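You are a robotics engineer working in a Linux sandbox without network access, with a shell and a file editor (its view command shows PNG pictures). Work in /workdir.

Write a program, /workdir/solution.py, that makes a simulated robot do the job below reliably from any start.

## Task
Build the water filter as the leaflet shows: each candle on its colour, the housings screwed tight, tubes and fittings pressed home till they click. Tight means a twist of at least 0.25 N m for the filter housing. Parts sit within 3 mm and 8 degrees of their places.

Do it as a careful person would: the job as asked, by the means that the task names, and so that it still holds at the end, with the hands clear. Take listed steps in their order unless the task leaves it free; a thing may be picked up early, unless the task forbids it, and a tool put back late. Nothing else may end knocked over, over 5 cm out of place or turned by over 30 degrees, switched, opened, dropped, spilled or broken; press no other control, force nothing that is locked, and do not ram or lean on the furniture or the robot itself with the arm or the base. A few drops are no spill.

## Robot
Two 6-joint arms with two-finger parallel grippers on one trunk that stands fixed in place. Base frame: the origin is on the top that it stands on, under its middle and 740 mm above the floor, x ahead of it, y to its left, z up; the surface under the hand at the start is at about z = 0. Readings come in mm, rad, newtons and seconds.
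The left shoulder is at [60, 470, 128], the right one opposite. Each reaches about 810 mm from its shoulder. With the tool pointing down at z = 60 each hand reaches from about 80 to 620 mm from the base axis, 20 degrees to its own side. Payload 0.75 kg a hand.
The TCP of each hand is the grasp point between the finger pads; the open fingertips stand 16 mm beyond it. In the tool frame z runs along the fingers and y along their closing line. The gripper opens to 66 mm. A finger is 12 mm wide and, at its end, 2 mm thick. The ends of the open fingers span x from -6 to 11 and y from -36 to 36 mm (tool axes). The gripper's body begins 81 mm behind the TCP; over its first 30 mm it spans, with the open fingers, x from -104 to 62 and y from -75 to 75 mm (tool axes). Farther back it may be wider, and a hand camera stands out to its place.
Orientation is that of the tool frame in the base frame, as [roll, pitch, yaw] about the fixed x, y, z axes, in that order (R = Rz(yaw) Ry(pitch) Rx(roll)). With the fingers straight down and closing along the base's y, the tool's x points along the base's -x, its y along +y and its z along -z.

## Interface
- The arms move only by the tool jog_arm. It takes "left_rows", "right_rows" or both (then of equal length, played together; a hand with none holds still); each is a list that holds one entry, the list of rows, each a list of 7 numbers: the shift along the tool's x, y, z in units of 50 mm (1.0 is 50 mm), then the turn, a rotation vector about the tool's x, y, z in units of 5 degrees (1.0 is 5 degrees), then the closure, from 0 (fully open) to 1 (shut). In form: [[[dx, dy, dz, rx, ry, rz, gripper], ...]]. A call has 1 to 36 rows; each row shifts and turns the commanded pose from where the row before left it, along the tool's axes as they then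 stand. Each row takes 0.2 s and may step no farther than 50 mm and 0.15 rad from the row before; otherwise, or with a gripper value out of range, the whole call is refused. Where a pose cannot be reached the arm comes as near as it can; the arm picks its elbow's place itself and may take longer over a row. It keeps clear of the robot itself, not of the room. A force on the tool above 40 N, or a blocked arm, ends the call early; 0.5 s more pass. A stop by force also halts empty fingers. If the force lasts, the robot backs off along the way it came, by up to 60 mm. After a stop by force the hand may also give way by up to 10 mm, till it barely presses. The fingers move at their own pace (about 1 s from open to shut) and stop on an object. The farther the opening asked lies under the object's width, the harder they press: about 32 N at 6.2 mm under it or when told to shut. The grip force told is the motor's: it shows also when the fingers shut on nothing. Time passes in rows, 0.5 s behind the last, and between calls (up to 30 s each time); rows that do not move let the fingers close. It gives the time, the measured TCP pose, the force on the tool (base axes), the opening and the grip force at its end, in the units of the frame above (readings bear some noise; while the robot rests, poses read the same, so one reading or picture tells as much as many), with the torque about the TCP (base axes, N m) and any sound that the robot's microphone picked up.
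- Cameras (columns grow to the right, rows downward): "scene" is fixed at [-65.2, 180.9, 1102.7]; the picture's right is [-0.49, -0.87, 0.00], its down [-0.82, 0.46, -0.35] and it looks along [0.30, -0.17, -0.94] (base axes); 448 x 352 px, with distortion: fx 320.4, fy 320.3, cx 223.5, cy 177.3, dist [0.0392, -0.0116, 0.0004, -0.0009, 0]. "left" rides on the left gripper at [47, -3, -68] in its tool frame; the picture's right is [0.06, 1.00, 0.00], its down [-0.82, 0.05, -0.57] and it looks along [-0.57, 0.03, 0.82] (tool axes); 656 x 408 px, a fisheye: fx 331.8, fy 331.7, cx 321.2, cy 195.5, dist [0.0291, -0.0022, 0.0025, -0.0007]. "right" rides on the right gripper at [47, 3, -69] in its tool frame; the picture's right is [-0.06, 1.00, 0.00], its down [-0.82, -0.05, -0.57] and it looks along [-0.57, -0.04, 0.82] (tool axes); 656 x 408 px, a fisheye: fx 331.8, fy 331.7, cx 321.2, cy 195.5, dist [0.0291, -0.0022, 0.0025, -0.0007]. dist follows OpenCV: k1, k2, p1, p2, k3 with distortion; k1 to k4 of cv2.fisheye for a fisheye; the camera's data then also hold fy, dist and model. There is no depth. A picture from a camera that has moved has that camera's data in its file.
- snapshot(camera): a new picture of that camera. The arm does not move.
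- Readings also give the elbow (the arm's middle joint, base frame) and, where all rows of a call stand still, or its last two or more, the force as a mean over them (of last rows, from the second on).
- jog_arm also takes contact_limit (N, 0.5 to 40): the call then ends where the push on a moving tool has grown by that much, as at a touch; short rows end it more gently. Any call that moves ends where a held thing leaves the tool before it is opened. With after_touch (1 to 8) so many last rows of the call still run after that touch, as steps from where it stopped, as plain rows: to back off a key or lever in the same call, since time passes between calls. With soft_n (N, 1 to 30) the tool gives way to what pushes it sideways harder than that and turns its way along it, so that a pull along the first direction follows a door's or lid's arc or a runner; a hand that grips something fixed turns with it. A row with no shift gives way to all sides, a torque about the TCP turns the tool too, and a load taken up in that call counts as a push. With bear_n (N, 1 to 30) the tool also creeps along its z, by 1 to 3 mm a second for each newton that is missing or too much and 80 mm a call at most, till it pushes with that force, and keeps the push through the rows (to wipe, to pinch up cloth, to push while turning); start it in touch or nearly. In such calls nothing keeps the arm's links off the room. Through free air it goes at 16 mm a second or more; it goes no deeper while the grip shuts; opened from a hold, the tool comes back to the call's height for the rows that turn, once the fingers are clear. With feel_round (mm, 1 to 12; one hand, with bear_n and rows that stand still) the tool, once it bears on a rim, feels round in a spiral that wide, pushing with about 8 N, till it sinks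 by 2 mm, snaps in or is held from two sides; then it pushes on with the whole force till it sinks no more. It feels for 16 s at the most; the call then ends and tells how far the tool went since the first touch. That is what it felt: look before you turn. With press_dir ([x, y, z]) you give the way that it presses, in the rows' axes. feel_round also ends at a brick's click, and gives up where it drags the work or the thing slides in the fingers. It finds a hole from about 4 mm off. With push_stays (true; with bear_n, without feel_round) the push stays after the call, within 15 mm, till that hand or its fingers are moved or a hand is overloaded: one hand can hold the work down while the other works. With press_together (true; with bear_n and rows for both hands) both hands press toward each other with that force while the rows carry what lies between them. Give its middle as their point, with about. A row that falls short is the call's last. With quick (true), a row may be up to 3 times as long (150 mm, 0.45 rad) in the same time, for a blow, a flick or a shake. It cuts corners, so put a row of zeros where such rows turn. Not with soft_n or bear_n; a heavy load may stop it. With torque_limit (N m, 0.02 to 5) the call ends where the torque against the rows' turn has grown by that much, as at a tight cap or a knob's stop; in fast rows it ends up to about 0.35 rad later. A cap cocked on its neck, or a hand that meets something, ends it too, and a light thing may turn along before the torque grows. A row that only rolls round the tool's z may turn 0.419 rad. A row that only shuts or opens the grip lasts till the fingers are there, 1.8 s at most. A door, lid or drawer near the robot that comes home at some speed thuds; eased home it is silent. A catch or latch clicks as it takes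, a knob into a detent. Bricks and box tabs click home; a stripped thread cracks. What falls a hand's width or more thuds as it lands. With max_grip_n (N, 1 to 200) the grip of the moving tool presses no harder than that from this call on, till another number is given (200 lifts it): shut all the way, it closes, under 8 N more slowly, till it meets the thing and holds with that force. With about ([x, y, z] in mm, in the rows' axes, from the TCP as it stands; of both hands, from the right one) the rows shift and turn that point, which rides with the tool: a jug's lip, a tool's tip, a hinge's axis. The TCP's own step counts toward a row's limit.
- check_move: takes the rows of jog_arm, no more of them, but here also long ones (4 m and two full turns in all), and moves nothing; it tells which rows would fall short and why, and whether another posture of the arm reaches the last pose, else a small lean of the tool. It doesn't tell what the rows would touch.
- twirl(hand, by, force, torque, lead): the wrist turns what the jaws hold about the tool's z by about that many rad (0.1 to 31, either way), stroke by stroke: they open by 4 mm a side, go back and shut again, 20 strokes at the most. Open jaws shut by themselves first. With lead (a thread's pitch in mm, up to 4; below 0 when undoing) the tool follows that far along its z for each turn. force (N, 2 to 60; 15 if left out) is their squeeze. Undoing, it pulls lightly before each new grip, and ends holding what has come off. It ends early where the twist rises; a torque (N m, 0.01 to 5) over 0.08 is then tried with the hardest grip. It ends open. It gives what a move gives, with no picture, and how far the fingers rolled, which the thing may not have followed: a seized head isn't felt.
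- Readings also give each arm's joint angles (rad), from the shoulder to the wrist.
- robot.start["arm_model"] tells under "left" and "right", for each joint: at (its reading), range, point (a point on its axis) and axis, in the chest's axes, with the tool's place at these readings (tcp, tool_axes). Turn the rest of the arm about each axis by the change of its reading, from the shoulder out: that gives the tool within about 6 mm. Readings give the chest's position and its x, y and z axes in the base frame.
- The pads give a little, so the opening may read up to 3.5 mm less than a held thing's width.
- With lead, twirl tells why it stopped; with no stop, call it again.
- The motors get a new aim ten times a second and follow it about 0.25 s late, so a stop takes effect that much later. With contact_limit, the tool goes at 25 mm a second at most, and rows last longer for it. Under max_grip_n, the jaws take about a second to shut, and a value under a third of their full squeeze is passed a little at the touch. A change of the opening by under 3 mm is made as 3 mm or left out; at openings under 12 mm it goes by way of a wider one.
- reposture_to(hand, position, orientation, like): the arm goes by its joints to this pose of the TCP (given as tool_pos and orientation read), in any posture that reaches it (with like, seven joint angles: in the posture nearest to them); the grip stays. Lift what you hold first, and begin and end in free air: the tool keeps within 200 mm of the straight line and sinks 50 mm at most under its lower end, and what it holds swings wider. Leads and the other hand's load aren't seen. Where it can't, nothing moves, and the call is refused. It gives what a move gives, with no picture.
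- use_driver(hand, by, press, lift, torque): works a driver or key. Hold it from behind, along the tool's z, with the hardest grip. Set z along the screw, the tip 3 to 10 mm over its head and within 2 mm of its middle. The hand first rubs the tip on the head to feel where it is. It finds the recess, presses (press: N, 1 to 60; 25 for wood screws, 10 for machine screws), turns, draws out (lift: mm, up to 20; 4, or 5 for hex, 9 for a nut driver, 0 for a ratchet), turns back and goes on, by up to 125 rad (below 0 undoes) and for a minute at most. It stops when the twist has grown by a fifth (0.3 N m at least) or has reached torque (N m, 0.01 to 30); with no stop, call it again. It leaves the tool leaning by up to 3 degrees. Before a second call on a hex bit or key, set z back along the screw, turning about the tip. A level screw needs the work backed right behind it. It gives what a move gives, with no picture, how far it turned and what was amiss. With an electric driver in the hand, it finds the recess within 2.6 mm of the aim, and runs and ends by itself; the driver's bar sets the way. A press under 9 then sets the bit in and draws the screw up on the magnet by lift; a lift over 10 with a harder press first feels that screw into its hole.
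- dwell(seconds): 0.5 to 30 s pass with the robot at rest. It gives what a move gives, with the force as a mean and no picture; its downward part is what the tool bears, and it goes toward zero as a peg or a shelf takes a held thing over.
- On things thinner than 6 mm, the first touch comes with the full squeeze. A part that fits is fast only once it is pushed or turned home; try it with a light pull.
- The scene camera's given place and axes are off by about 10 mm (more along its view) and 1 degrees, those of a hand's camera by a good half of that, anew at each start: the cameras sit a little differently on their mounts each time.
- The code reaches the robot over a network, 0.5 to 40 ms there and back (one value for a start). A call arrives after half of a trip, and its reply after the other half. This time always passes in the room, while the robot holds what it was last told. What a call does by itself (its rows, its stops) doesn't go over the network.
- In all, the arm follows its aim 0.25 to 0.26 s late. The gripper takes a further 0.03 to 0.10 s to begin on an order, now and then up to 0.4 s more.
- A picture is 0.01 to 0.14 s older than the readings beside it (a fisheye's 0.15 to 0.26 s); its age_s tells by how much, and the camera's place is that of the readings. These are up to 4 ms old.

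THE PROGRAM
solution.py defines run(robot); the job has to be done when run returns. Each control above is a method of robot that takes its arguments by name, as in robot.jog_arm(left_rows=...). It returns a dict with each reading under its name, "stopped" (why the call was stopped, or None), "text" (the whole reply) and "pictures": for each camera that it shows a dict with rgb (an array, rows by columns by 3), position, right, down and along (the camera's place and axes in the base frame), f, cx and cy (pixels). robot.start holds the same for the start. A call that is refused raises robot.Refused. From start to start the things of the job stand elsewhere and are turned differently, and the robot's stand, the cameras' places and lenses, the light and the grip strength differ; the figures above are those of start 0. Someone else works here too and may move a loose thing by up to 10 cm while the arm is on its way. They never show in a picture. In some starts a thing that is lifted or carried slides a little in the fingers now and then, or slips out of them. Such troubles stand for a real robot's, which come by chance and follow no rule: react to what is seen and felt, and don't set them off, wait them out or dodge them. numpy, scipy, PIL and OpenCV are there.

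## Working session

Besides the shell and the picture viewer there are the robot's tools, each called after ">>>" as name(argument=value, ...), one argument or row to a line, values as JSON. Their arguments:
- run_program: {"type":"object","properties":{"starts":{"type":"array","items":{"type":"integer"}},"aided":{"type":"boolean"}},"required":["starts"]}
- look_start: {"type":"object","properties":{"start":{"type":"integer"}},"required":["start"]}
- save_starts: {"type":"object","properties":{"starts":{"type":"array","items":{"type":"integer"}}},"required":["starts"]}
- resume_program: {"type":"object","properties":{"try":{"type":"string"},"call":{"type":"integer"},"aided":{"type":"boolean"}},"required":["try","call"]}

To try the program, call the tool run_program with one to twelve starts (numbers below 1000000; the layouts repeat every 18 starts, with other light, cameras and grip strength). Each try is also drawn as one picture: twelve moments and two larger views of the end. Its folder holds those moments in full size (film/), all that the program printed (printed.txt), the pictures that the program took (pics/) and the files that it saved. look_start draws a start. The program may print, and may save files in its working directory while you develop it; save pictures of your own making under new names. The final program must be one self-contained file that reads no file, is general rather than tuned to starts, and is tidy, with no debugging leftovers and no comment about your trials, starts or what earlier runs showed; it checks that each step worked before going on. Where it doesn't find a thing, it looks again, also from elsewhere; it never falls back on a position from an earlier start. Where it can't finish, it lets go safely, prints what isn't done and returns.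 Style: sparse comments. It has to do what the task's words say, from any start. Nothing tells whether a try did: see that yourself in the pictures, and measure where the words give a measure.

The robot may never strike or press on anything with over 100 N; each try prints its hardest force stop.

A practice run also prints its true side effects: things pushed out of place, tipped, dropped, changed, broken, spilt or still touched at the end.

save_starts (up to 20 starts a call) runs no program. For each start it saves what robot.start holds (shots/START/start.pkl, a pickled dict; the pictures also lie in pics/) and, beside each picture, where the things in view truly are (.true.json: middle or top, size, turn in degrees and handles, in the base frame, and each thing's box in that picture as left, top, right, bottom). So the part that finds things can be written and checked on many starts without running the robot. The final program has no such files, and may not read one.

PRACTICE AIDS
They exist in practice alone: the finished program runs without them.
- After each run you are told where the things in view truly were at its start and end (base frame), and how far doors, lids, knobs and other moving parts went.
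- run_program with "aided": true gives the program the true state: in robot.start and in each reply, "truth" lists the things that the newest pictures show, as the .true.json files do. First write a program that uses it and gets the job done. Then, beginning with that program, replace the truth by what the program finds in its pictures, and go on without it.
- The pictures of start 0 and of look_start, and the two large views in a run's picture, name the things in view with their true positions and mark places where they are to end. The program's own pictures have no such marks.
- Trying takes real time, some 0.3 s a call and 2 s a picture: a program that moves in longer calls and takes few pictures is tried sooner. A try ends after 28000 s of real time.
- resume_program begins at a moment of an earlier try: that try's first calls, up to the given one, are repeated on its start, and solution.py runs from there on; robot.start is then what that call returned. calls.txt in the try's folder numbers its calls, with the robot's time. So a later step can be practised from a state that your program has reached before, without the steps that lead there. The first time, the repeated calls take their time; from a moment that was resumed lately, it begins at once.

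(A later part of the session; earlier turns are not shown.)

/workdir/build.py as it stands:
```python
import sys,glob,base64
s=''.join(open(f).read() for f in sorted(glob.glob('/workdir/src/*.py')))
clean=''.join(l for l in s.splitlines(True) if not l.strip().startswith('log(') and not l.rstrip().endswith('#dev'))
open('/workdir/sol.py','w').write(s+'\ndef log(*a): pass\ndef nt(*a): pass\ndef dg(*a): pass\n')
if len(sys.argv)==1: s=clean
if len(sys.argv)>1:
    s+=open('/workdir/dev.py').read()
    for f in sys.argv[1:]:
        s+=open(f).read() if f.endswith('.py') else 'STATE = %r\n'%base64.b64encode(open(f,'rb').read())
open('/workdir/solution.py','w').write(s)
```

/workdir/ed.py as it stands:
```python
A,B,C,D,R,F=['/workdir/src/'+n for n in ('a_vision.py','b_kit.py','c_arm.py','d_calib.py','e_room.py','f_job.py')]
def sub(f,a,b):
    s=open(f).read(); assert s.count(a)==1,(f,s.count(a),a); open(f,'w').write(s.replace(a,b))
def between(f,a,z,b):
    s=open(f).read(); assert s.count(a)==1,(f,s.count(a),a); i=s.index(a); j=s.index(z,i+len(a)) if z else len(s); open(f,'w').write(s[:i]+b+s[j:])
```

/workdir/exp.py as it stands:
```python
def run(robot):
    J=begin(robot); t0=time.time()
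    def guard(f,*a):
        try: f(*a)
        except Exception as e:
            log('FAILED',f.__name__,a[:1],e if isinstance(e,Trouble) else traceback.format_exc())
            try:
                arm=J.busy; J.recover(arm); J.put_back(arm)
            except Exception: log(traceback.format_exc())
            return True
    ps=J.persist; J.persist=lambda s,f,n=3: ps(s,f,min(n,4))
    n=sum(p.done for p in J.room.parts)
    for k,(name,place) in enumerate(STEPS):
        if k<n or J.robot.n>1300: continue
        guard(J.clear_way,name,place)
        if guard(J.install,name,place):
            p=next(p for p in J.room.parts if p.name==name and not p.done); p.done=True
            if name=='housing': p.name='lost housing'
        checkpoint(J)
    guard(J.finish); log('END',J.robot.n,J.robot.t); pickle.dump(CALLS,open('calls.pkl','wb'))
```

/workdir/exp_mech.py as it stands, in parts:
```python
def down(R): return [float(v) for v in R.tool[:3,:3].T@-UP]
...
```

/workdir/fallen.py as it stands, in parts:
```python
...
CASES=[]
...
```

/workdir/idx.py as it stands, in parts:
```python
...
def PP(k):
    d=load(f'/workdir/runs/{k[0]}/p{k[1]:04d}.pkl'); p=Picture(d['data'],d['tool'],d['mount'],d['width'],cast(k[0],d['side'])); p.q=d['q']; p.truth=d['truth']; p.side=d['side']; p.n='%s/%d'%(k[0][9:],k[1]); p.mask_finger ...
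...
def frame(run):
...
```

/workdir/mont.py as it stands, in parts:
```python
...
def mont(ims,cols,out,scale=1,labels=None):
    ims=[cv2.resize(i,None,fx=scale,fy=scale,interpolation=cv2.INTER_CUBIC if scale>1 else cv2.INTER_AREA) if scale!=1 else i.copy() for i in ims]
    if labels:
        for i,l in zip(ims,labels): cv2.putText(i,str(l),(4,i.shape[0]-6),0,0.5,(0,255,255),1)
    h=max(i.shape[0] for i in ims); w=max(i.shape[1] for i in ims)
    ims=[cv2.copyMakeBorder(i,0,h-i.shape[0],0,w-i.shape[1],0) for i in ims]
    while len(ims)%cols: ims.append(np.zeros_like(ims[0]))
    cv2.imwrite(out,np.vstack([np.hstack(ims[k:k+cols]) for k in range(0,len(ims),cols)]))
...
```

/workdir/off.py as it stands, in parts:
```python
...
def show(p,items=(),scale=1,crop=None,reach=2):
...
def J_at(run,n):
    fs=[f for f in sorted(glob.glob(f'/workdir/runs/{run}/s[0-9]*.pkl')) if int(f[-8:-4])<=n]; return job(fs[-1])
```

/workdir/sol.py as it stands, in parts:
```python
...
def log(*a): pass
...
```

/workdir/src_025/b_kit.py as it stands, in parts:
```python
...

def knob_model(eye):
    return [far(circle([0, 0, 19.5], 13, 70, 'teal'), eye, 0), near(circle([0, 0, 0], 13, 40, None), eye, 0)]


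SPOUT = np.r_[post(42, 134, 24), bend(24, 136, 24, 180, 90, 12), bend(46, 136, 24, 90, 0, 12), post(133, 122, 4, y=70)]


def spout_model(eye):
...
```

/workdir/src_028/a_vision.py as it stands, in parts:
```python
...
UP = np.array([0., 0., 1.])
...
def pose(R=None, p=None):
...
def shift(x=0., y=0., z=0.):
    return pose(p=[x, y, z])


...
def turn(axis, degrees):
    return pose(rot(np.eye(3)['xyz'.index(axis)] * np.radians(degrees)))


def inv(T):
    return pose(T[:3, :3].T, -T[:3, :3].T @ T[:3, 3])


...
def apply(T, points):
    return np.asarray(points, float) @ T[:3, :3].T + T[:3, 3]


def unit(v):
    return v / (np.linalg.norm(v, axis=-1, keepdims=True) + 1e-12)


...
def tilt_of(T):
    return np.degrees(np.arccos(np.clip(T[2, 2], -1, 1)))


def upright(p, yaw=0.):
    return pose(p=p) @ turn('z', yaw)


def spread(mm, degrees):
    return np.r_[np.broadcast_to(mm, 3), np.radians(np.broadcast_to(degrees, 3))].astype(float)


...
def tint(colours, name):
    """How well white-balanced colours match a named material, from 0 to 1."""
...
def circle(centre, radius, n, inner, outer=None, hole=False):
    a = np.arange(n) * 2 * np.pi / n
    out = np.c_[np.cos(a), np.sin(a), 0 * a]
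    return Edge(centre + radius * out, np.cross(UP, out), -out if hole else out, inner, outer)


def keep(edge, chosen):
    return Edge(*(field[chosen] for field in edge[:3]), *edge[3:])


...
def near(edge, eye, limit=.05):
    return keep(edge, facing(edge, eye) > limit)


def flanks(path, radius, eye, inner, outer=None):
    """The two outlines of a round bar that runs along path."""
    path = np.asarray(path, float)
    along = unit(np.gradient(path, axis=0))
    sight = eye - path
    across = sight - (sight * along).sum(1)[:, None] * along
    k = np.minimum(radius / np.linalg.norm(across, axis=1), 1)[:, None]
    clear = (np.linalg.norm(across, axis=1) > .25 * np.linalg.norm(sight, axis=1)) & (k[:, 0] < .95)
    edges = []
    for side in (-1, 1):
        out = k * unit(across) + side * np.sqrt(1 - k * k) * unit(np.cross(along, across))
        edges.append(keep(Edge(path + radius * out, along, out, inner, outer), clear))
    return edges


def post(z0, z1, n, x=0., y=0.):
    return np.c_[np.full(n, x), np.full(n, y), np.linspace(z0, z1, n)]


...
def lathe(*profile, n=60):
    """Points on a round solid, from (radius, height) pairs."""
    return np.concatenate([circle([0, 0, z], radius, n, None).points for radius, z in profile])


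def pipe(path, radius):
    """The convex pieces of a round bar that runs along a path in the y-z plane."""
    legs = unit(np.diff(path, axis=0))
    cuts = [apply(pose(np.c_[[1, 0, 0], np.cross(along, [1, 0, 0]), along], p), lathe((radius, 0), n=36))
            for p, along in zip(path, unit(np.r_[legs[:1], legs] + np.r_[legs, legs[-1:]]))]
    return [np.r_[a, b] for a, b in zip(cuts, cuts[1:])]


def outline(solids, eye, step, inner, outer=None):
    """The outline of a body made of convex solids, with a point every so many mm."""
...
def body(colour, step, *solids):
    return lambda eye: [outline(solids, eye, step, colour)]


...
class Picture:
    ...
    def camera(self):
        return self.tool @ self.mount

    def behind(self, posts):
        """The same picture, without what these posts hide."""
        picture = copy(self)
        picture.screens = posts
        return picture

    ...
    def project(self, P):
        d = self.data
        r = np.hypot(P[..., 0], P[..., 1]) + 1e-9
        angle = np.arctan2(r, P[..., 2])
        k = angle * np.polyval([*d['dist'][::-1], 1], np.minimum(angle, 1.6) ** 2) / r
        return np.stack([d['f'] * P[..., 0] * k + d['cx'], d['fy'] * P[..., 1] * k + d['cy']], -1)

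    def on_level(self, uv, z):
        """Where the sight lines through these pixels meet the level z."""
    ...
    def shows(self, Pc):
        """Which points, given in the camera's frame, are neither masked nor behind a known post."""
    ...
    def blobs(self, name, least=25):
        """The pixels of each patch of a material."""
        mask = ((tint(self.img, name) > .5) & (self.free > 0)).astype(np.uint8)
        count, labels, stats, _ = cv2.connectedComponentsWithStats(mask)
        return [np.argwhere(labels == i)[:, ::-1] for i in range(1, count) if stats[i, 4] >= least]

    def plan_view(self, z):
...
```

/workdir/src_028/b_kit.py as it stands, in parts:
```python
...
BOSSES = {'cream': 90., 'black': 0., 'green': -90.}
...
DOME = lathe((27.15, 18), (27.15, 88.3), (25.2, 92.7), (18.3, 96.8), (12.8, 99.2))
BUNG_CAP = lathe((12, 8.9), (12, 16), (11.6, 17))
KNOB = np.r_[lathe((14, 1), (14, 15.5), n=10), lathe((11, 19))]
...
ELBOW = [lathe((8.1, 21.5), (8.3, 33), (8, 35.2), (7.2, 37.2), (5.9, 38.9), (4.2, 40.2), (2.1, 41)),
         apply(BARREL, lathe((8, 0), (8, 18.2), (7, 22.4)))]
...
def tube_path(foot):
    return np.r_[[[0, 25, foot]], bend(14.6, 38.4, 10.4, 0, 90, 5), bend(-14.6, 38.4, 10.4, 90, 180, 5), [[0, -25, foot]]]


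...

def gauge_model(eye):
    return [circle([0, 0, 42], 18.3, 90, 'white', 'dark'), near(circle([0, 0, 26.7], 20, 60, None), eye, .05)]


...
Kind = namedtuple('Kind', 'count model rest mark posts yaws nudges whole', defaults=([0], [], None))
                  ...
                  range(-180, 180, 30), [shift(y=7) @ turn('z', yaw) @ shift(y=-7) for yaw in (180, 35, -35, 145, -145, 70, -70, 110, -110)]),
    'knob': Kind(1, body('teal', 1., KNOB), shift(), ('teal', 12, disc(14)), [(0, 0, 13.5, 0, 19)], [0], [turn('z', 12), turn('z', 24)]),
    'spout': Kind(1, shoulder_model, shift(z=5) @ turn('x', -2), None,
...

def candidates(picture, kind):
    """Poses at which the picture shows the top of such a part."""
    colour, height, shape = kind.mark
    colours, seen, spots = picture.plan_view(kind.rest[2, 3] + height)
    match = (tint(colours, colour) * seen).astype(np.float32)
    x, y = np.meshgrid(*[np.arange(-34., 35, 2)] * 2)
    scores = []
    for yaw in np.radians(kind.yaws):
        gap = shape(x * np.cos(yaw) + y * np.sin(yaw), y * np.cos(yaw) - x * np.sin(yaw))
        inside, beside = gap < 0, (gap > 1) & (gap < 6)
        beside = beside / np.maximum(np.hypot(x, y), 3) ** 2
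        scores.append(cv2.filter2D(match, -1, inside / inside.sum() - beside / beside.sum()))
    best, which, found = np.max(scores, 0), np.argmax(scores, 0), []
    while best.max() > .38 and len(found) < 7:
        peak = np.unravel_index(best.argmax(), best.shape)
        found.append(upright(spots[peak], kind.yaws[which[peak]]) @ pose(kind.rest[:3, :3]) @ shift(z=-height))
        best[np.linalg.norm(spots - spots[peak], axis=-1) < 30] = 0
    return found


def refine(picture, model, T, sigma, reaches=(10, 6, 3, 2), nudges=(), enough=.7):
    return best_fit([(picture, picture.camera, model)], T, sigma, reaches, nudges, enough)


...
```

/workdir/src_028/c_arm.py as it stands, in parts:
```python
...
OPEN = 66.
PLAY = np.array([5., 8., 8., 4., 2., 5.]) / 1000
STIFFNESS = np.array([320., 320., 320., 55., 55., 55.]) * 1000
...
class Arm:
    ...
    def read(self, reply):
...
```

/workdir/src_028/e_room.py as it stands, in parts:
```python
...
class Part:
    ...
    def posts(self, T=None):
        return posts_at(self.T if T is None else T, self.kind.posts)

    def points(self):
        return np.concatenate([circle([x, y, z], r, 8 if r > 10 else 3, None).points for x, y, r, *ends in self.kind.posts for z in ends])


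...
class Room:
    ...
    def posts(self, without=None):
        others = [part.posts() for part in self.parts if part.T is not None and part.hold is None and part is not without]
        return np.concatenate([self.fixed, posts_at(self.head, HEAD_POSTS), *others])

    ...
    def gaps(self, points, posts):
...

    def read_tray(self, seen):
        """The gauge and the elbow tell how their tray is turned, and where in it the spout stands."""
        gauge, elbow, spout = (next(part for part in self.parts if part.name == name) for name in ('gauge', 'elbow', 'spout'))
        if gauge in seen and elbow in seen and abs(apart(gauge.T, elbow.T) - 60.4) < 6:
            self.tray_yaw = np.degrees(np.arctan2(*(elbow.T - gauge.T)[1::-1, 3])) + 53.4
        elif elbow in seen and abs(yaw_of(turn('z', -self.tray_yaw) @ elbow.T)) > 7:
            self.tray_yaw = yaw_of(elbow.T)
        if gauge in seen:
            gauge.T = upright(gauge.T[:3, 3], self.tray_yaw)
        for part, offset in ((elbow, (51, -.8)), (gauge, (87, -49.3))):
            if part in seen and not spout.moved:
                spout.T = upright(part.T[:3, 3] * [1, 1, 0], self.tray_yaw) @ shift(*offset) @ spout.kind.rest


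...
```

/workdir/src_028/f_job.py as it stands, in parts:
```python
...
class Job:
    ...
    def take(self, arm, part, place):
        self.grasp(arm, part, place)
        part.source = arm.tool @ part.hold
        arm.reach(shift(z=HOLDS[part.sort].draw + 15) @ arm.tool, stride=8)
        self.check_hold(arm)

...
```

View /workdir/v/a.png

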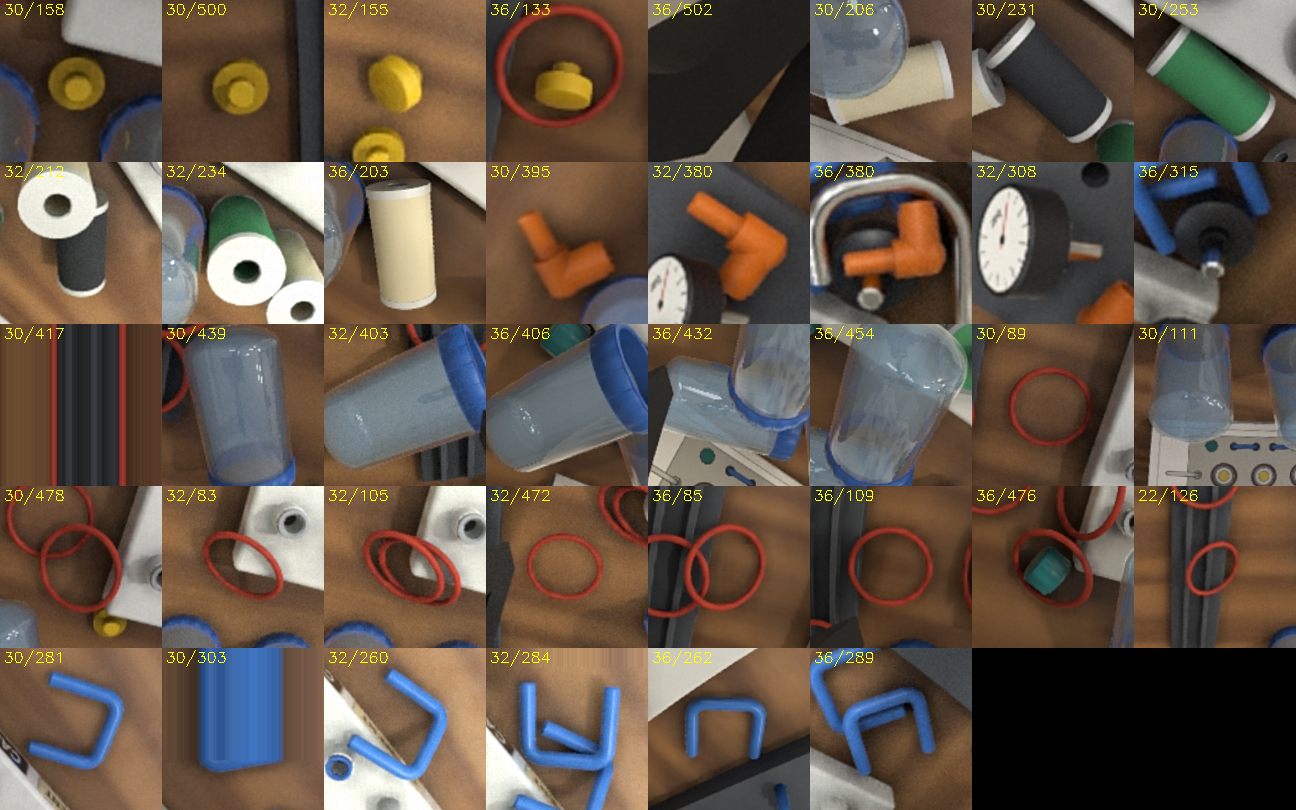

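```bash
cd /workdir && export OMP_NUM_THREADS=1 && python3 - <<'E'
from ed import *
sub(C,"PLAY = np.array([5., 8., 8., 4., 2., 5.]) / 1000","PLAY = np.array([4.5, 7.5, 7.3, 2.4, .8, 3.6]) / 1000")
sub(B,"""def gauge_model(eye):""",'''def knob_model(eye):
    """The knob's glossy side mirrors the ground, so only its top rim can be trusted."""
    edge = outline([KNOB], eye, .7, 'teal')
    return [keep(edge, edge.points[:, 2] > 12)]


def gauge_model(eye):''')
sub(B,"Kind(1, body('teal', 1., KNOB), shift()","Kind(1, knob_model, shift()")
sub(B,"""def candidates(picture, kind):""",'''def with_underside(model, radius):
    return lambda eye: model(eye) + [circle([0, 0, 0], radius, 20, None)] * bool(unit(eye)[2] < -.25)


def lying_candle_model(colour):
    def model(eye):
        ends = outline([lathe((19, 0), (19, 75))], eye, 2, 'white')
        return [keep(ends, np.abs(ends.points[:, 2] - 37.5) > 34), *flanks(post(8, 67, 26), 18.5, eye, colour),
                seam(18.8, 4.8, -1, eye, colour), seam(18.8, 70.2, 1, eye, colour)]
    return model


def lying_housing_model(eye):
    edge = outline([DOME, lathe((28.2, 0), (28.2, 14))], eye, 2, None)
    return [keep(edge, edge.points[:, 2] > 19), keep(edge._replace(inner='blue'), edge.points[:, 2] < 13), seam(28, 14.2, 1, eye, 'blue')]


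def lying_gauge_model(eye):
    return [outline([lathe((20, 26.7), (20, 42))], eye, 2.5, None)] + gauge_model(eye)[:int(unit(eye - 42 * UP)[2] > .1)]


# How a part looks after a fall. colour, middle: its most telling patch and how far up it that lies; tilts: those it may rest at.
Fallen = namedtuple('Fallen', 'model colour middle tilts')
FALLEN = {
    'ring': Fallen(ring_model, 'red', 2, (0, 22, 42)),
    **{colour + ' candle': Fallen(lying_candle_model(colour), colour, 37.5, (0, 65, 90)) for colour in BOSSES},
    'bung': Fallen(with_underside(body('yellow', 1.1, BUNG_CAP, lathe((5, 0), (5.8, 1.5), (5.8, 9))), 5.3), 'yellow', 11, (0, 49, 90, 180)),
    'housing': Fallen(lying_housing_model, 'blue', 7, (0, 70, 90, 110)),
    'tube': Fallen(body('blue', 2., *pipe(tube_path(0), 4.75)), 'blue', 33, (0, 60, 90, 120)),
    'gauge': Fallen(lying_gauge_model, 'white', 42, (0, 58)),
    'elbow': Fallen(body('amber', 1.3, *ELBOW, lathe((4.6, -1), (4.6, 22))), 'orange', 27, (0, 90, -90)),
    'knob': Fallen(with_underside(body('teal', 1., KNOB), 3), 'teal', 9.5, (0, 90, 180)),
}


def merit(found):
    return found.hits - .7 * (found.tried - found.hits)


def fallen_candidates(picture, fallen, spots):
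    """Poses about these spots in which the outline of a fallen part best encloses its colours."""
    steps, matches, guesses = np.array(list(product(range(-24, 25, 3), repeat=2))), {}, []
    for spot, tilt, yaw in product(spots, fallen.tilts, range(0, 360, 15)):
        T, score = upright(spot, yaw) @ turn('y', tilt) @ shift(z=-fallen.middle), np.zeros(len(steps))
        seen = inv(picture.camera) @ T
        for edge, side in product(fallen.model(inv(seen)[:3, 3]), (1, -1)):
            if edge.inner not in matches:
                matches[edge.inner] = cv2.GaussianBlur(np.float32(tint(picture.img, edge.inner)), (0, 0), 1.5)
            edge = keep(edge, picture.shows(apply(seen, edge.points)))
            u, v = (picture.project(apply(seen, edge.points - 2 * side * edge.outward)).round().astype(int)[:, None] + steps).T
            score += side * matches[edge.inner].take(v * picture.free.shape[1] + u, mode='clip').sum(1)
        pixel = picture.project(apply(inv(picture.camera), spot)) + steps[score.argmax()]
        guesses.append((score.max(), tilt, pose(p=picture.on_level(pixel, spot[2]) - spot) @ T))
    guesses.sort(key=lambda guess: -guess[0])
    return [T for tilt in fallen.tilts for _, _, T in [guess for guess in guesses if guess[1] == tilt][:5]]


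def candidates(picture, kind):''')
sub(A,"""def flanks(path,""",'''def seam(radius, z, way, eye, inner):
    """The near half of a line round a cylinder, at which its colour ends on the way up or down."""
    edge = near(circle([0, 0, z], radius, 48, inner), eye, .2)
    return edge._replace(outward=0 * edge.outward + way * UP)


def flanks(path,''')
sub(A,"""        mask = ((tint(self.img, name) > .5) & (self.free > 0)).astype(np.uint8)
""","""        mask = ((tint(self.img, name) > .5) & (self.free > 0)).astype(np.uint8)
        if len(self.screens):
            mask[mask > 0] = self.shows(apply(inv(self.camera), self.on_level(np.argwhere(mask)[:, ::-1], 0)))
""")
sub(R,"""    def read_tray(self, seen):""",'''    def without_others(self, picture, part):
        """A picture less the parts that are known to stand in it."""
        others = [other.posts() + [0, 0, 1.5, 0, 0] for other in self.parts if other.T is not None and other is not part and other.hold is None]
        return picture.behind(np.concatenate([self.fixed, *others]))

    def sight_fallen(self, picture, part):
        """The likely poses of a fallen part in a picture, the best one first."""
        fallen, picture = FALLEN[part.name], self.without_others(picture, part)
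        blobs = [blob for blob in picture.blobs(fallen.colour, 60) if len(blob) < 15000]
        spots = [picture.on_level(blob.mean(0), 15) for blob in sorted(blobs, key=len, reverse=True)]
        spots = [spot for spot in spots if spot[1] < 230 and self.gaps(spot[None], np.array(self.fixed))[0] > -10 and
                 np.linalg.norm(spot - picture.camera[:3, 3]) < 400]
        fits = [refine(picture, fallen.model, T, spread(10, 12), (8, 5, 3, 2)) for T in fallen_candidates(picture, fallen, spots[:5])]
        return sorted((found for found in fits if merit(found) > 12), key=merit, reverse=True)

    def read_tray(self, seen):''')
E
python3 build.py exp.py; cat > t9.py <<'E'
from fallen import *
import time,sys
CASES+=[('028_start42','housing',0,[442,451],None),('028_start46','ring',0,[81,84],None),('028_start46','tube',0,[837,840],None),('027_start36','knob',0,[476],None)]
ims=[]
for run,name,at,ns,t in CASES:
    if name.split()[-1] not in sys.argv[1].split(','): continue
    J=J_at(run,ns[0]); R=J.room; part=[p for p in R.parts if p.name==name][-1]
    if run<'028':
        L=open(f'runs/{run}/log.txt').read()
        for nm,n in re.findall(r'===== drop ([a-z ]+) (\d+)',L):
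            if int(n)<ns[0]: part=[p for p in R.parts if p.name==nm and not p.done][-1]; part.done=True; part.T=None
        if 'start22' in run: part=min((p for p in R.parts if p.name==name),key=lambda p:np.linalg.norm(p.T[:3,3]-at))
    else: part=next(p for p in R.parts if p.name==name and not p.done)
    for n in ns:
        p=PP((run,n)); t0=time.time(); fs=R.sight_fallen(p,part); s=''
        if fs:
            f=fs[0]; h={'ring':2,'candle':37.5,'bung':8.5,'housing':50,'tube':27,'gauge':21,'elbow':20,'knob':10}[part.sort]; c=apply(f.T,[0,7*(name=='elbow'),h])
            s='%d/%d tilt %.0f '%(f.hits,f.tried,tilt_of(f.T))+(str((c-apply(frame(run),t['centre'])).round())+' true %d'%t['tilt'] if t else str(c.round()))
            k=1.5 if name in('bung','knob','elbow','gauge') else .8 if name=='housing' else 1; ims.append(cv2.resize(show(p,[(f.T,FALLEN[name].model)],k,(c,81/k)),(162,162)))
        print(p.n,name[:7],'%.1fs'%(time.time()-t0),s)
mont(ims,8,'v/a.png')
E
python3 t9.py ring,bung,knob
```

```text
30/133 bung 0.0s 
30/136 bung 0.4s 59/71 tilt 47 [-130.  208.   -6.] true 0
30/155 bung 0.5s 72/72 tilt 32 [ 2. -0. -1.] true 167
30/158 bung 0.5s 85/89 tilt 171 [ 4. -0. -5.] true 167
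30/497 bung 0.5s 70/70 tilt 176 [ 3. -0.  5.] true 180
30/500 bung 0.5s 79/90 tilt 175 [ 3. -1.  2.] true 180
32/126 bung 0.4s 84/90 tilt 174 [ -21. -105. -137.] true 2
32/129 bung 0.4s 86/90 tilt 174 [ -21. -104. -137.] true 2
32/152 bung 0.7s 76/90 tilt 98 [36. -1. -4.] true 49
32/155 bung 0.7s 80/90 tilt 174 [39.  1. -1.] true 49
32/494 bung 0.6s 89/89 tilt 174 [-43. 175.   1.] true 0
32/497 bung 0.6s 74/74 tilt 21 [-42. 176. -10.] true 0
36/130 bung 0.4s 80/91 tilt 94 [  6.   1. -14.] true 49
36/133 bung 0.4s 62/71 tilt 48 [ 2.  0. -3.] true 49
36/152 bung 0.7s 60/71 tilt 52 [  2. 130.  -0.] true 0
36/155 bung 0.8s 66/72 tilt 3 [ -3. 128.   3.] true 0
36/499 bung 0.5s 81/90 tilt 97 [-163.   41.    1.] true 90
36/502 bung 0.5s 73/73 tilt 2 [-162.   39.   -1.] true 90
30/180 knob 0.3s 77/89 tilt 22 [ 487. -300.   12.]
30/183 knob 0.3s 75/91 tilt 21 [ 490. -299.   10.]
36/178 knob 0.4s 64/88 tilt 84 [ 372. -350.   16.]
36/181 knob 0.3s 53/92 tilt 82 [ 371. -352.   16.]
30/86 ring 0.4s 118/120 tilt 4 [-0. -0.  8.] true 180
30/89 ring 0.5s 106/120 tilt 2 [ 3. -1.  2.] true 180
30/108 ring 0.4s 108/120 tilt 37 [  -4.   -9. -131.] true 1
30/111 ring 0.4s 87/120 tilt 2 [ -26.   -6. -132.] true 1
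30/475 ring 0.4s 120/120 tilt 1 [ 32. -87.   1.] true 151
30/478 ring 0.4s 99/120 tilt 39 [-0.  2.  2.] true 151
32/80 ring 0.5s 76/84 tilt 41 [ 1. -1.  1.] true 139
32/83 ring 0.5s 109/120 tilt 41 [ 0. -1.  2.] true 139
32/102 ring 0.3s 99/120 tilt 42 [ 0. -2.  3.] true 42
32/105 ring 0.4s 92/120 tilt 42 [ 1. -1.  2.] true 42
32/469 ring 0.4s 115/120 tilt 2 [-1. -2.  7.] true 0
32/472 ring 0.4s 101/120 tilt 0 [-2. -1.  6.] true 0
36/82 ring 0.3s 117/120 tilt 24 [ 0. -0.  3.] true 154
36/85 ring 0.6s 95/120 tilt 26 [ 1. -1.  2.] true 154
36/106 ring 0.5s 110/120 tilt 7 [1. 0. 1.] true 9
36/109 ring 0.5s 107/120 tilt 10 [1. 0. 1.] true 9
36/473 ring 0.5s 105/120 tilt 35 [ 1. -0.  3.] true 145
36/476 ring 0.5s 102/120 tilt 35 [ 2. -1.  2.] true 145
22/123 ring 0.3s 120/120 tilt 30 [ 1. -0.  4.] true 31
22/126 ring 0.3s 120/120 tilt 30 [ 1. -1.  3.] true 31
46/81 ring 0.3s 
46/84 ring 0.3s 
36/476 knob 0.5s 102/120 tilt 35 [ 369. -350.   20.]
```

```bash
cd /workdir && ls && wc -l src/*.py && cat src/a_vision.py
```

```text
F.pkl
G.pkl
a.txt
ba.py
base.py
bias.py
build.py
crop.py
det.py
dev.py
dry.py
e1.py
ed.py
ent.py
exp.py
exp2.py
exp_drop.py
exp_mech.py
fallen.py
fr.pkl
fr.py
fr2.py
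fr3.py
fr4.py
geo.py
hobs.pkl
idx.pkl
idx.py
lg.py
mont.py
moved.py
off.py
pics
plot.py
poses.pkl
poses2.pkl
rg.py
rn.py
rs.py
runs
sh.py
shape.py
shots
smoke.py
sol.py
solution.py
src
src_025
src_027
src_028
start0
t1.py
t10.py
t11.py
t12.py
t13.py
t2.py
t3.py
t4.py
t5.py
t6.py
t7.py
t8.py
t9.py
tr.py
v
vis.py
  395 src/a_vision.py
  230 src/b_kit.py
  208 src/c_arm.py
   95 src/d_calib.py
  270 src/e_room.py
  623 src/f_job.py
 1821 total
"""Builds the three-stage water filter in the order of its leaflet."""
from collections import namedtuple
from copy import copy
from itertools import product

import cv2
import numpy as np
from scipy.optimize import least_squares
from scipy.spatial.transform import Rotation

UP = np.array([0., 0., 1.])


class Trouble(Exception):
    pass


# ---------------------------------------------------------------- geometry

def pose(R=None, p=None):
    T = np.eye(4)
    if R is not None:
        T[:3, :3] = R
    if p is not None:
        T[:3, 3] = p
    return T


def shift(x=0., y=0., z=0.):
    return pose(p=[x, y, z])


def rot(v):
    return cv2.Rodrigues(np.asarray(v, float))[0]


def turn(axis, degrees):
    return pose(rot(np.eye(3)['xyz'.index(axis)] * np.radians(degrees)))


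def inv(T):
    return pose(T[:3, :3].T, -T[:3, :3].T @ T[:3, 3])


def rotvec(R):
    return Rotation.from_matrix(R).as_rotvec()


def from_vec(x):
    return pose(rot(x[3:]), x[:3])


def to_vec(T):
    return np.r_[T[:3, 3], rotvec(T[:3, :3])]


def apply(T, points):
    return np.asarray(points, float) @ T[:3, :3].T + T[:3, 3]


def unit(v):
    return v / (np.linalg.norm(v, axis=-1, keepdims=True) + 1e-12)


def yaw_of(T):
    return np.degrees(np.arctan2(T[1, 0] - T[0, 1], T[0, 0] + T[1, 1]))


def tilt_of(T):
    return np.degrees(np.arccos(np.clip(T[2, 2], -1, 1)))


def upright(p, yaw=0.):
    return pose(p=p) @ turn('z', yaw)


def spread(mm, degrees):
    return np.r_[np.broadcast_to(mm, 3), np.radians(np.broadcast_to(degrees, 3))].astype(float)


def ramp(x, a, b):
    return np.clip((x - a) / (b - a), 0, 1)


# ---------------------------------------------------------------- pictures

def tint(colours, name):
    """How well white-balanced colours match a named material, from 0 to 1."""
    if name is None:
        return np.ones(colours.shape[:-1], np.float32)
    flat = np.maximum(colours, 1e-3).astype(np.float32).reshape(-1, 1, 3)
    h, s, v = np.moveaxis(cv2.cvtColor(flat, cv2.COLOR_RGB2HSV).reshape(colours.shape), -1, 0)
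    hue, sat, val = TINTS[name]
    fit = 1. if hue is None else ramp(np.abs((h - hue[0] + 180) % 360 - 180), hue[1] + hue[2], hue[1])
    for x, edges in ((s, sat), (v, val)):
        for none, full in edges:
            fit = fit * ramp(x, none, full)
    return fit


TINTS = {
    'blue': ((218, 18, 8), [(.25, .5)], [(.12, .2)]),
    'green': ((135, 25, 8), [(.2, .4)], [(.08, .15)]),
    'teal': ((180, 16, 8), [(.25, .45)], [(.08, .15)]),
    'cream': ((42, 10, 8), [(.08, .17), (.48, .38)], [(.35, .5)]),
    'yellow': ((45, 8, 5), [(.55, .7)], [(.25, .4)]),
    'orange': ((20, 7, 4), [(.62, .74)], [(.15, .28)]),
    'amber': ((20, 11, 5), [(.4, .6)], [(.12, .22)]),
    'glass': ((215, 25, 15), [(.02, .1), (.55, .45)], [(.3, .42)]),
    'red': ((2, 10, 8), [(.35, .55)], [(.2, .32)]),
    'wood': ((27, 8, 8), [(.25, .4)], [(.12, .2)]),
    'black': (None, [(.4, .25)], [(.42, .3)]),
    'dark': (None, [], [(.4, .28)]),
    'grey': (None, [(.25, .14)], [(.3, .42)]),
    'white': (None, [(.2, .1)], [(.45, .65)]),
}

Edge = namedtuple('Edge', 'points tangents outward inner outer')
Fit = namedtuple('Fit', 'T hits tried')


def line(a, b, outward, n, inner, outer=None):
    a, b = np.array(a, float), np.array(b, float)
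    points = a + np.linspace(0, 1, n)[:, None] * (b - a)
    return Edge(points, np.tile(unit(b - a), (n, 1)), np.tile(np.array(outward, float), (n, 1)), inner, outer)


def circle(centre, radius, n, inner, outer=None, hole=False):
    a = np.arange(n) * 2 * np.pi / n
    out = np.c_[np.cos(a), np.sin(a), 0 * a]
    return Edge(centre + radius * out, np.cross(UP, out), -out if hole else out, inner, outer)


def keep(edge, chosen):
    return Edge(*(field[chosen] for field in edge[:3]), *edge[3:])


def facing(edge, eye):
    return (edge.outward * unit(eye - edge.points)).sum(1)


def far(edge, eye, limit=.05):
    return keep(edge, facing(edge, eye) < limit)


def near(edge, eye, limit=.05):
    return keep(edge, facing(edge, eye) > limit)


def seam(radius, z, way, eye, inner):
    """The near half of a line round a cylinder, at which its colour ends on the way up or down."""
    edge = near(circle([0, 0, z], radius, 48, inner), eye, .2)
    return edge._replace(outward=0 * edge.outward + way * UP)


def flanks(path, radius, eye, inner, outer=None):
    """The two outlines of a round bar that runs along path."""
    path = np.asarray(path, float)
    along = unit(np.gradient(path, axis=0))
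    sight = eye - path
    across = sight - (sight * along).sum(1)[:, None] * along
    k = np.minimum(radius / np.linalg.norm(across, axis=1), 1)[:, None]
    clear = (np.linalg.norm(across, axis=1) > .25 * np.linalg.norm(sight, axis=1)) & (k[:, 0] < .95)
    edges = []
    for side in (-1, 1):
        out = k * unit(across) + side * np.sqrt(1 - k * k) * unit(np.cross(along, across))
        edges.append(keep(Edge(path + radius * out, along, out, inner, outer), clear))
    return edges


def post(z0, z1, n, x=0., y=0.):
    return np.c_[np.full(n, x), np.full(n, y), np.linspace(z0, z1, n)]


def bend(y, z, radius, first, last, n=8):
    a = np.radians(np.linspace(first, last, n))
    return np.c_[0 * a, y + radius * np.cos(a), z + radius * np.sin(a)]


def lathe(*profile, n=60):
    """Points on a round solid, from (radius, height) pairs."""
    return np.concatenate([circle([0, 0, z], radius, n, None).points for radius, z in profile])


def pipe(path, radius):
    """The convex pieces of a round bar that runs along a path in the y-z plane."""
    legs = unit(np.diff(path, axis=0))
    cuts = [apply(pose(np.c_[[1, 0, 0], np.cross(along, [1, 0, 0]), along], p), lathe((radius, 0), n=36))
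            for p, along in zip(path, unit(np.r_[legs[:1], legs] + np.r_[legs, legs[-1:]]))]
    return [np.r_[a, b] for a, b in zip(cuts, cuts[1:])]


def outline(solids, eye, step, inner, outer=None):
    """The outline of a body made of convex solids, with a point every so many mm."""
    sight = np.concatenate(solids).mean(0) - eye
    right = unit(np.cross(sight, np.eye(3)[np.abs(sight).argmin()]))
    frame = np.c_[right, np.cross(unit(sight), right)] * (sight @ sight)
    hulls, pieces = [], []

    def flatten(points):
        return (points - eye) @ frame / ((points - eye) @ sight)[:, None]

    for points in solids:
        flat = flatten(points)
        hull = cv2.convexHull(flat.astype(np.float32), returnPoints=False)[:, 0]
        hull = np.r_[hull, hull[0]]
        sides = np.diff(flat[hull], axis=0)
        run = np.r_[0, np.linalg.norm(sides, axis=1).cumsum()]
        share, k = np.modf(np.interp(np.arange(step / 2, run[-1], step), run, np.arange(len(run))))
        a, b = points[hull[k.astype(int)]], points[hull[k.astype(int) + 1]]
        spots = a + share[:, None] * (b - a)
        out = unit(np.cross(b - a, spots - eye))
        pieces.append((spots, unit(b - a), out * np.sign((out * (spots - points.mean(0))).sum(1))[:, None]))
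        hulls.append((flat[hull[:-1]], unit(sides[:, ::-1] * [-1, 1])))
    edge = Edge(*map(np.concatenate, zip(*pieces)), inner, outer)
    flat = flatten(edge.points + .1 * edge.outward)
    depth = np.max([(flat @ inward.T - (corners * inward).sum(1)).min(1) for corners, inward in hulls], 0)
    return keep(edge, depth < .03)


def body(colour, step, *solids):
    return lambda eye: [outline(solids, eye, step, colour)]


def placed(model, T):
    back, R = inv(T), T[:3, :3].T
    return lambda eye: [Edge(apply(T, e.points), e.tangents @ R, e.outward @ R, *e[3:]) for e in model(apply(back, eye))]


def finger_model(width):
    def model(eye):
        edges = []
        for s in (-1, 1):
            y = width / 2
            front, back = np.array([8.66, s * (y - .24), 14.76]), np.array([-1.18, s * (y - .24), 14.76])
            root, rim, ridge = np.array([-21.17, s * (y + 5.36), -40]), front + [0, s * 1.97, 0], [15.54, s * (y + 17), -20]
            edges += [line(.85 * front + .15 * back, .15 * front + .85 * back, [0, -s, 1], 12, 'dark'),
                      line(.95 * back + .05 * root, root, [-1, -s, 0], 30, 'dark'),
                      line(.95 * rim + .05 * np.array(ridge), ridge, [1, s, 1], 30, 'dark')]
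        return edges
    return model


class Picture:
    """A hand camera's picture, with the camera's place in the room and in the tool."""

    def __init__(self, data, tool, mount, width, cast=None):
        self.data, self.tool, self.mount, self.width = data, tool, mount, width
        rgb = data['rgb'].astype(np.float32)
        smooth = cv2.GaussianBlur(rgb, (0, 0), 1.5)
        low = smooth.min(2)
        white = np.median(smooth[low >= np.percentile(low, 96)], 0)
        self.cast = np.clip(white / white[1], [.86, 1, .84], [1.16, 1, 1.1]) if cast is None else cast
        self.img = cv2.GaussianBlur(rgb / np.float32(self.cast * np.clip(white[1], 165, 240)), (0, 0), .7)
        self.free = np.ones(low.shape, np.uint8)
        self.free[:4], self.free[-4:], self.free[:, :4], self.free[:, -4:] = 0, 0, 0, 0
        self.screens = []

    @property
    def camera(self):
        return self.tool @ self.mount

    def behind(self, posts):
        """The same picture, without what these posts hide."""
        picture = copy(self)
        picture.screens = posts
        return picture

    def mask_fingers(self):
        for s in (-1, 1):
            y = self.width / 2
            corners = np.array([(9.5, y - 1, 15.3), (-1.8, y - 1, 15.3), (-34, y + 8, -75), (-34, y + 90, -75), (30, y + 60, -68),
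                                (24, y + 45, -38), (19, y + 21, -24), (9.5, y + 2.3, 15.3)]) * [1, s, 1]
            outline = np.concatenate([np.linspace(a, b, 12) for a, b in zip(corners, np.roll(corners, -1, 0))])
            cv2.fillPoly(self.free, [self.project(apply(inv(self.mount), outline)).round().astype(np.int32)], 0)

    def project(self, P):
        d = self.data
        r = np.hypot(P[..., 0], P[..., 1]) + 1e-9
        angle = np.arctan2(r, P[..., 2])
        k = angle * np.polyval([*d['dist'][::-1], 1], np.minimum(angle, 1.6) ** 2) / r
        return np.stack([d['f'] * P[..., 0] * k + d['cx'], d['fy'] * P[..., 1] * k + d['cy']], -1)

    def on_level(self, uv, z):
        """Where the sight lines through these pixels meet the level z."""
        d = self.data
        xy = (np.asarray(uv, float) - [d['cx'], d['cy']]) / [d['f'], d['fy']]
        angle = bent = np.linalg.norm(xy, axis=-1, keepdims=True) + 1e-9
        for _ in range(6):
            angle = bent / np.polyval([*d['dist'][::-1], 1], angle ** 2)
        C = self.camera
        ray = np.concatenate([np.sin(angle) * xy / bent, np.cos(angle)], -1) @ C[:3, :3].T
        return C[:3, 3] + ray * (z - C[2, 3]) / np.minimum(ray[..., 2:], -1e-3)

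    def sample(self, uv):
        grid = uv.reshape(len(uv), -1, 2).astype(np.float32)
        return cv2.remap(self.img, grid, None, cv2.INTER_CUBIC, borderMode=cv2.BORDER_REPLICATE).reshape(*uv.shape[:-1], 3)

    def shows(self, Pc):
        """Which points, given in the camera's frame, are neither masked nor behind a known post."""
        uv = self.project(Pc)
        h, w = self.free.shape
        ok = (self.free[np.clip(uv[:, 1], 0, h - 1).astype(int), np.clip(uv[:, 0], 0, w - 1).astype(int)] > 0) & (Pc[:, 2] > 15)
        if len(self.screens):
            C, (x, y, radius, z0, z1) = self.camera, np.transpose(self.screens)
            dx, dy, dz = (C[:3, :3] @ Pc.T + 1e-9)[..., None]
            x, y = x - C[0, 3], y - C[1, 3]
            t0, t1 = np.sort([(z0 - C[2, 3]) / dz, (z1 - C[2, 3]) / dz], 0).clip(0, 1)
            t = np.clip((dx * x + dy * y) / (dx * dx + dy * dy), t0, t1)
            ok &= ((t1 <= t0) | (np.hypot(t * dx - x, t * dy - y) > radius)).all(1)
        return ok

    def blobs(self, name, least=25):
        """The pixels of each patch of a material."""
        mask = ((tint(self.img, name) > .5) & (self.free > 0)).astype(np.uint8)
        if len(self.screens):
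            mask[mask > 0] = self.shows(apply(inv(self.camera), self.on_level(np.argwhere(mask)[:, ::-1], 0)))
        count, labels, stats, _ = cv2.connectedComponentsWithStats(mask)
        return [np.argwhere(labels == i)[:, ::-1] for i in range(1, count) if stats[i, 4] >= least]

    def plan_view(self, z):
        """The picture as seen from above on the level z, 2 mm a pixel: colours, validity and each pixel's place."""
        C = self.camera
        span = 2 * np.arange(-int(.75 * (C[2, 3] - z)) - 20, int(.75 * (C[2, 3] - z)) + 21)
        spots = np.stack([*np.meshgrid(C[0, 3] + span, C[1, 3] + span), np.full((len(span),) * 2, z)], -1)
        local = apply(inv(C), spots)
        return self.sample(self.project(local)), self.shows(local.reshape(-1, 3)).reshape(len(span), -1), spots

    def trace(self, T, edge, reach):
        """Looks across an edge, placed by T in the camera's frame, for where it really is."""
        edge = keep(edge, self.shows(apply(T, edge.points)))
        if not len(edge.points):
            return np.zeros((0, 3)), np.zeros((0, 2)), np.zeros((0, 2)), 0
        uv = self.project(apply(T, edge.points))
        along = unit(self.project(apply(T, edge.points + .3 * edge.tangents)) - uv)
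        normal = along[:, ::-1] * [-1, 1]
        outward = self.project(apply(T, edge.points + .3 * edge.outward)) - uv
        normal *= np.where((normal * outward).sum(1) < 0, -1, 1)[:, None]
        gap = 4
        steps = np.arange(-int(2 * reach) - gap - 1, int(2 * reach) + gap + 2) * .5
        grid = uv[:, None] + steps[None, :, None] * normal[:, None]
        colours = sum(self.sample(grid + k * along[:, None]) for k in (-1, 0, 1)) / 3
        slope = np.linalg.norm(colours[:, 2:] - colours[:, :-2], axis=2)[:, gap - 1:1 - gap]
        inside = tint(colours, edge.inner)
        match = inside[:, :-2 * gap] * tint(colours, edge.outer)[:, 2 * gap:]
        if edge.inner:
            match = match * (1 - .7 * inside[:, 2 * gap:])
        steps = steps[gap:-gap]
        peak = (slope[:, 1:-1] >= slope[:, 2:]) & (slope[:, 1:-1] > slope[:, :-2])
        score = peak * match[:, 1:-1] * np.sqrt(slope[:, 1:-1]) * (1 - .4 * (steps[1:-1] / reach) ** 2)
        i, j = np.arange(len(uv)), score.argmax(1) + 1
        before, top, after = slope[i, j - 1], slope[i, j], slope[i, j + 1]
        offset = steps[j] + .25 * (before - after) / np.minimum(before - 2 * top + after, -1e-6)
        ok = (score[i, j - 1] > 0) & (match[i, j] > .2) & (top * np.minimum(1.5 * match[i, j], 1) ** 2 > .025)
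        return edge.points[ok], (uv + offset[:, None] * normal)[ok], normal[ok], len(uv)


def fit(views, T0, sigma, reaches=(12, 6, 3, 2), start=None):
    """Fits a pose near T0 to the edges of views: (picture, camera pose, model) each."""
    x = np.zeros(6) if start is None else to_vec(inv(T0) @ start)
    for reach in reaches:
        found, tried = [], 0
        for picture, camera, model in views:
            T = inv(camera) @ T0 @ from_vec(x)
            traces = [picture.trace(T, edge, reach) for edge in model(inv(T)[:3, 3])]
            found.append((picture, inv(camera) @ T0, *(np.concatenate([t[k] for t in traces]) for k in range(3))))
            tried += sum(t[3] for t in traces)

        def misses(x):
            D = from_vec(x)
            return np.concatenate([((p.project(apply(T @ D, P)) - uv) * n).sum(1) for p, T, P, uv, n in found])

        for scale in (reach / 2, reach / 3, reach / 4, reach / 4):
            r = misses(x)
            J = np.array([(misses(x + 1e-5 * e) - r) * 1e5 for e in np.eye(6)]).T
            w = 1 / (1 + (r / scale) ** 2) / max(1., reach / 4) ** 2
            x = x - np.linalg.solve(J.T @ (J * w[:, None]) + np.diag(sigma ** -2.), J.T @ (w * r) + x / sigma ** 2)
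    depths = np.concatenate([apply(T @ from_vec(x), P)[:, 2] for _, T, P, _, _ in found])
    return Fit(T0 @ from_vec(x), int((np.abs(misses(x)) < np.clip(140 / depths, 1, 1.6)).sum()), tried)


def best_fit(views, T0, sigma, reaches, nudges, enough=.7):
    """The same, begun again from nudged poses for as long as too few of the edges are found."""
    best = fit(views, T0, sigma, reaches)
    for nudge in nudges:
        if best.hits > enough * best.tried:
            break
        found = fit(views, T0 @ nudge, sigma, reaches)
        if found.hits > 1.1 * best.hits + 2:
            best = found
    return best


def around(distance, n=6):
    return [pose(p=p) for p in circle([0, 0, 0], distance, n, None).points]
```

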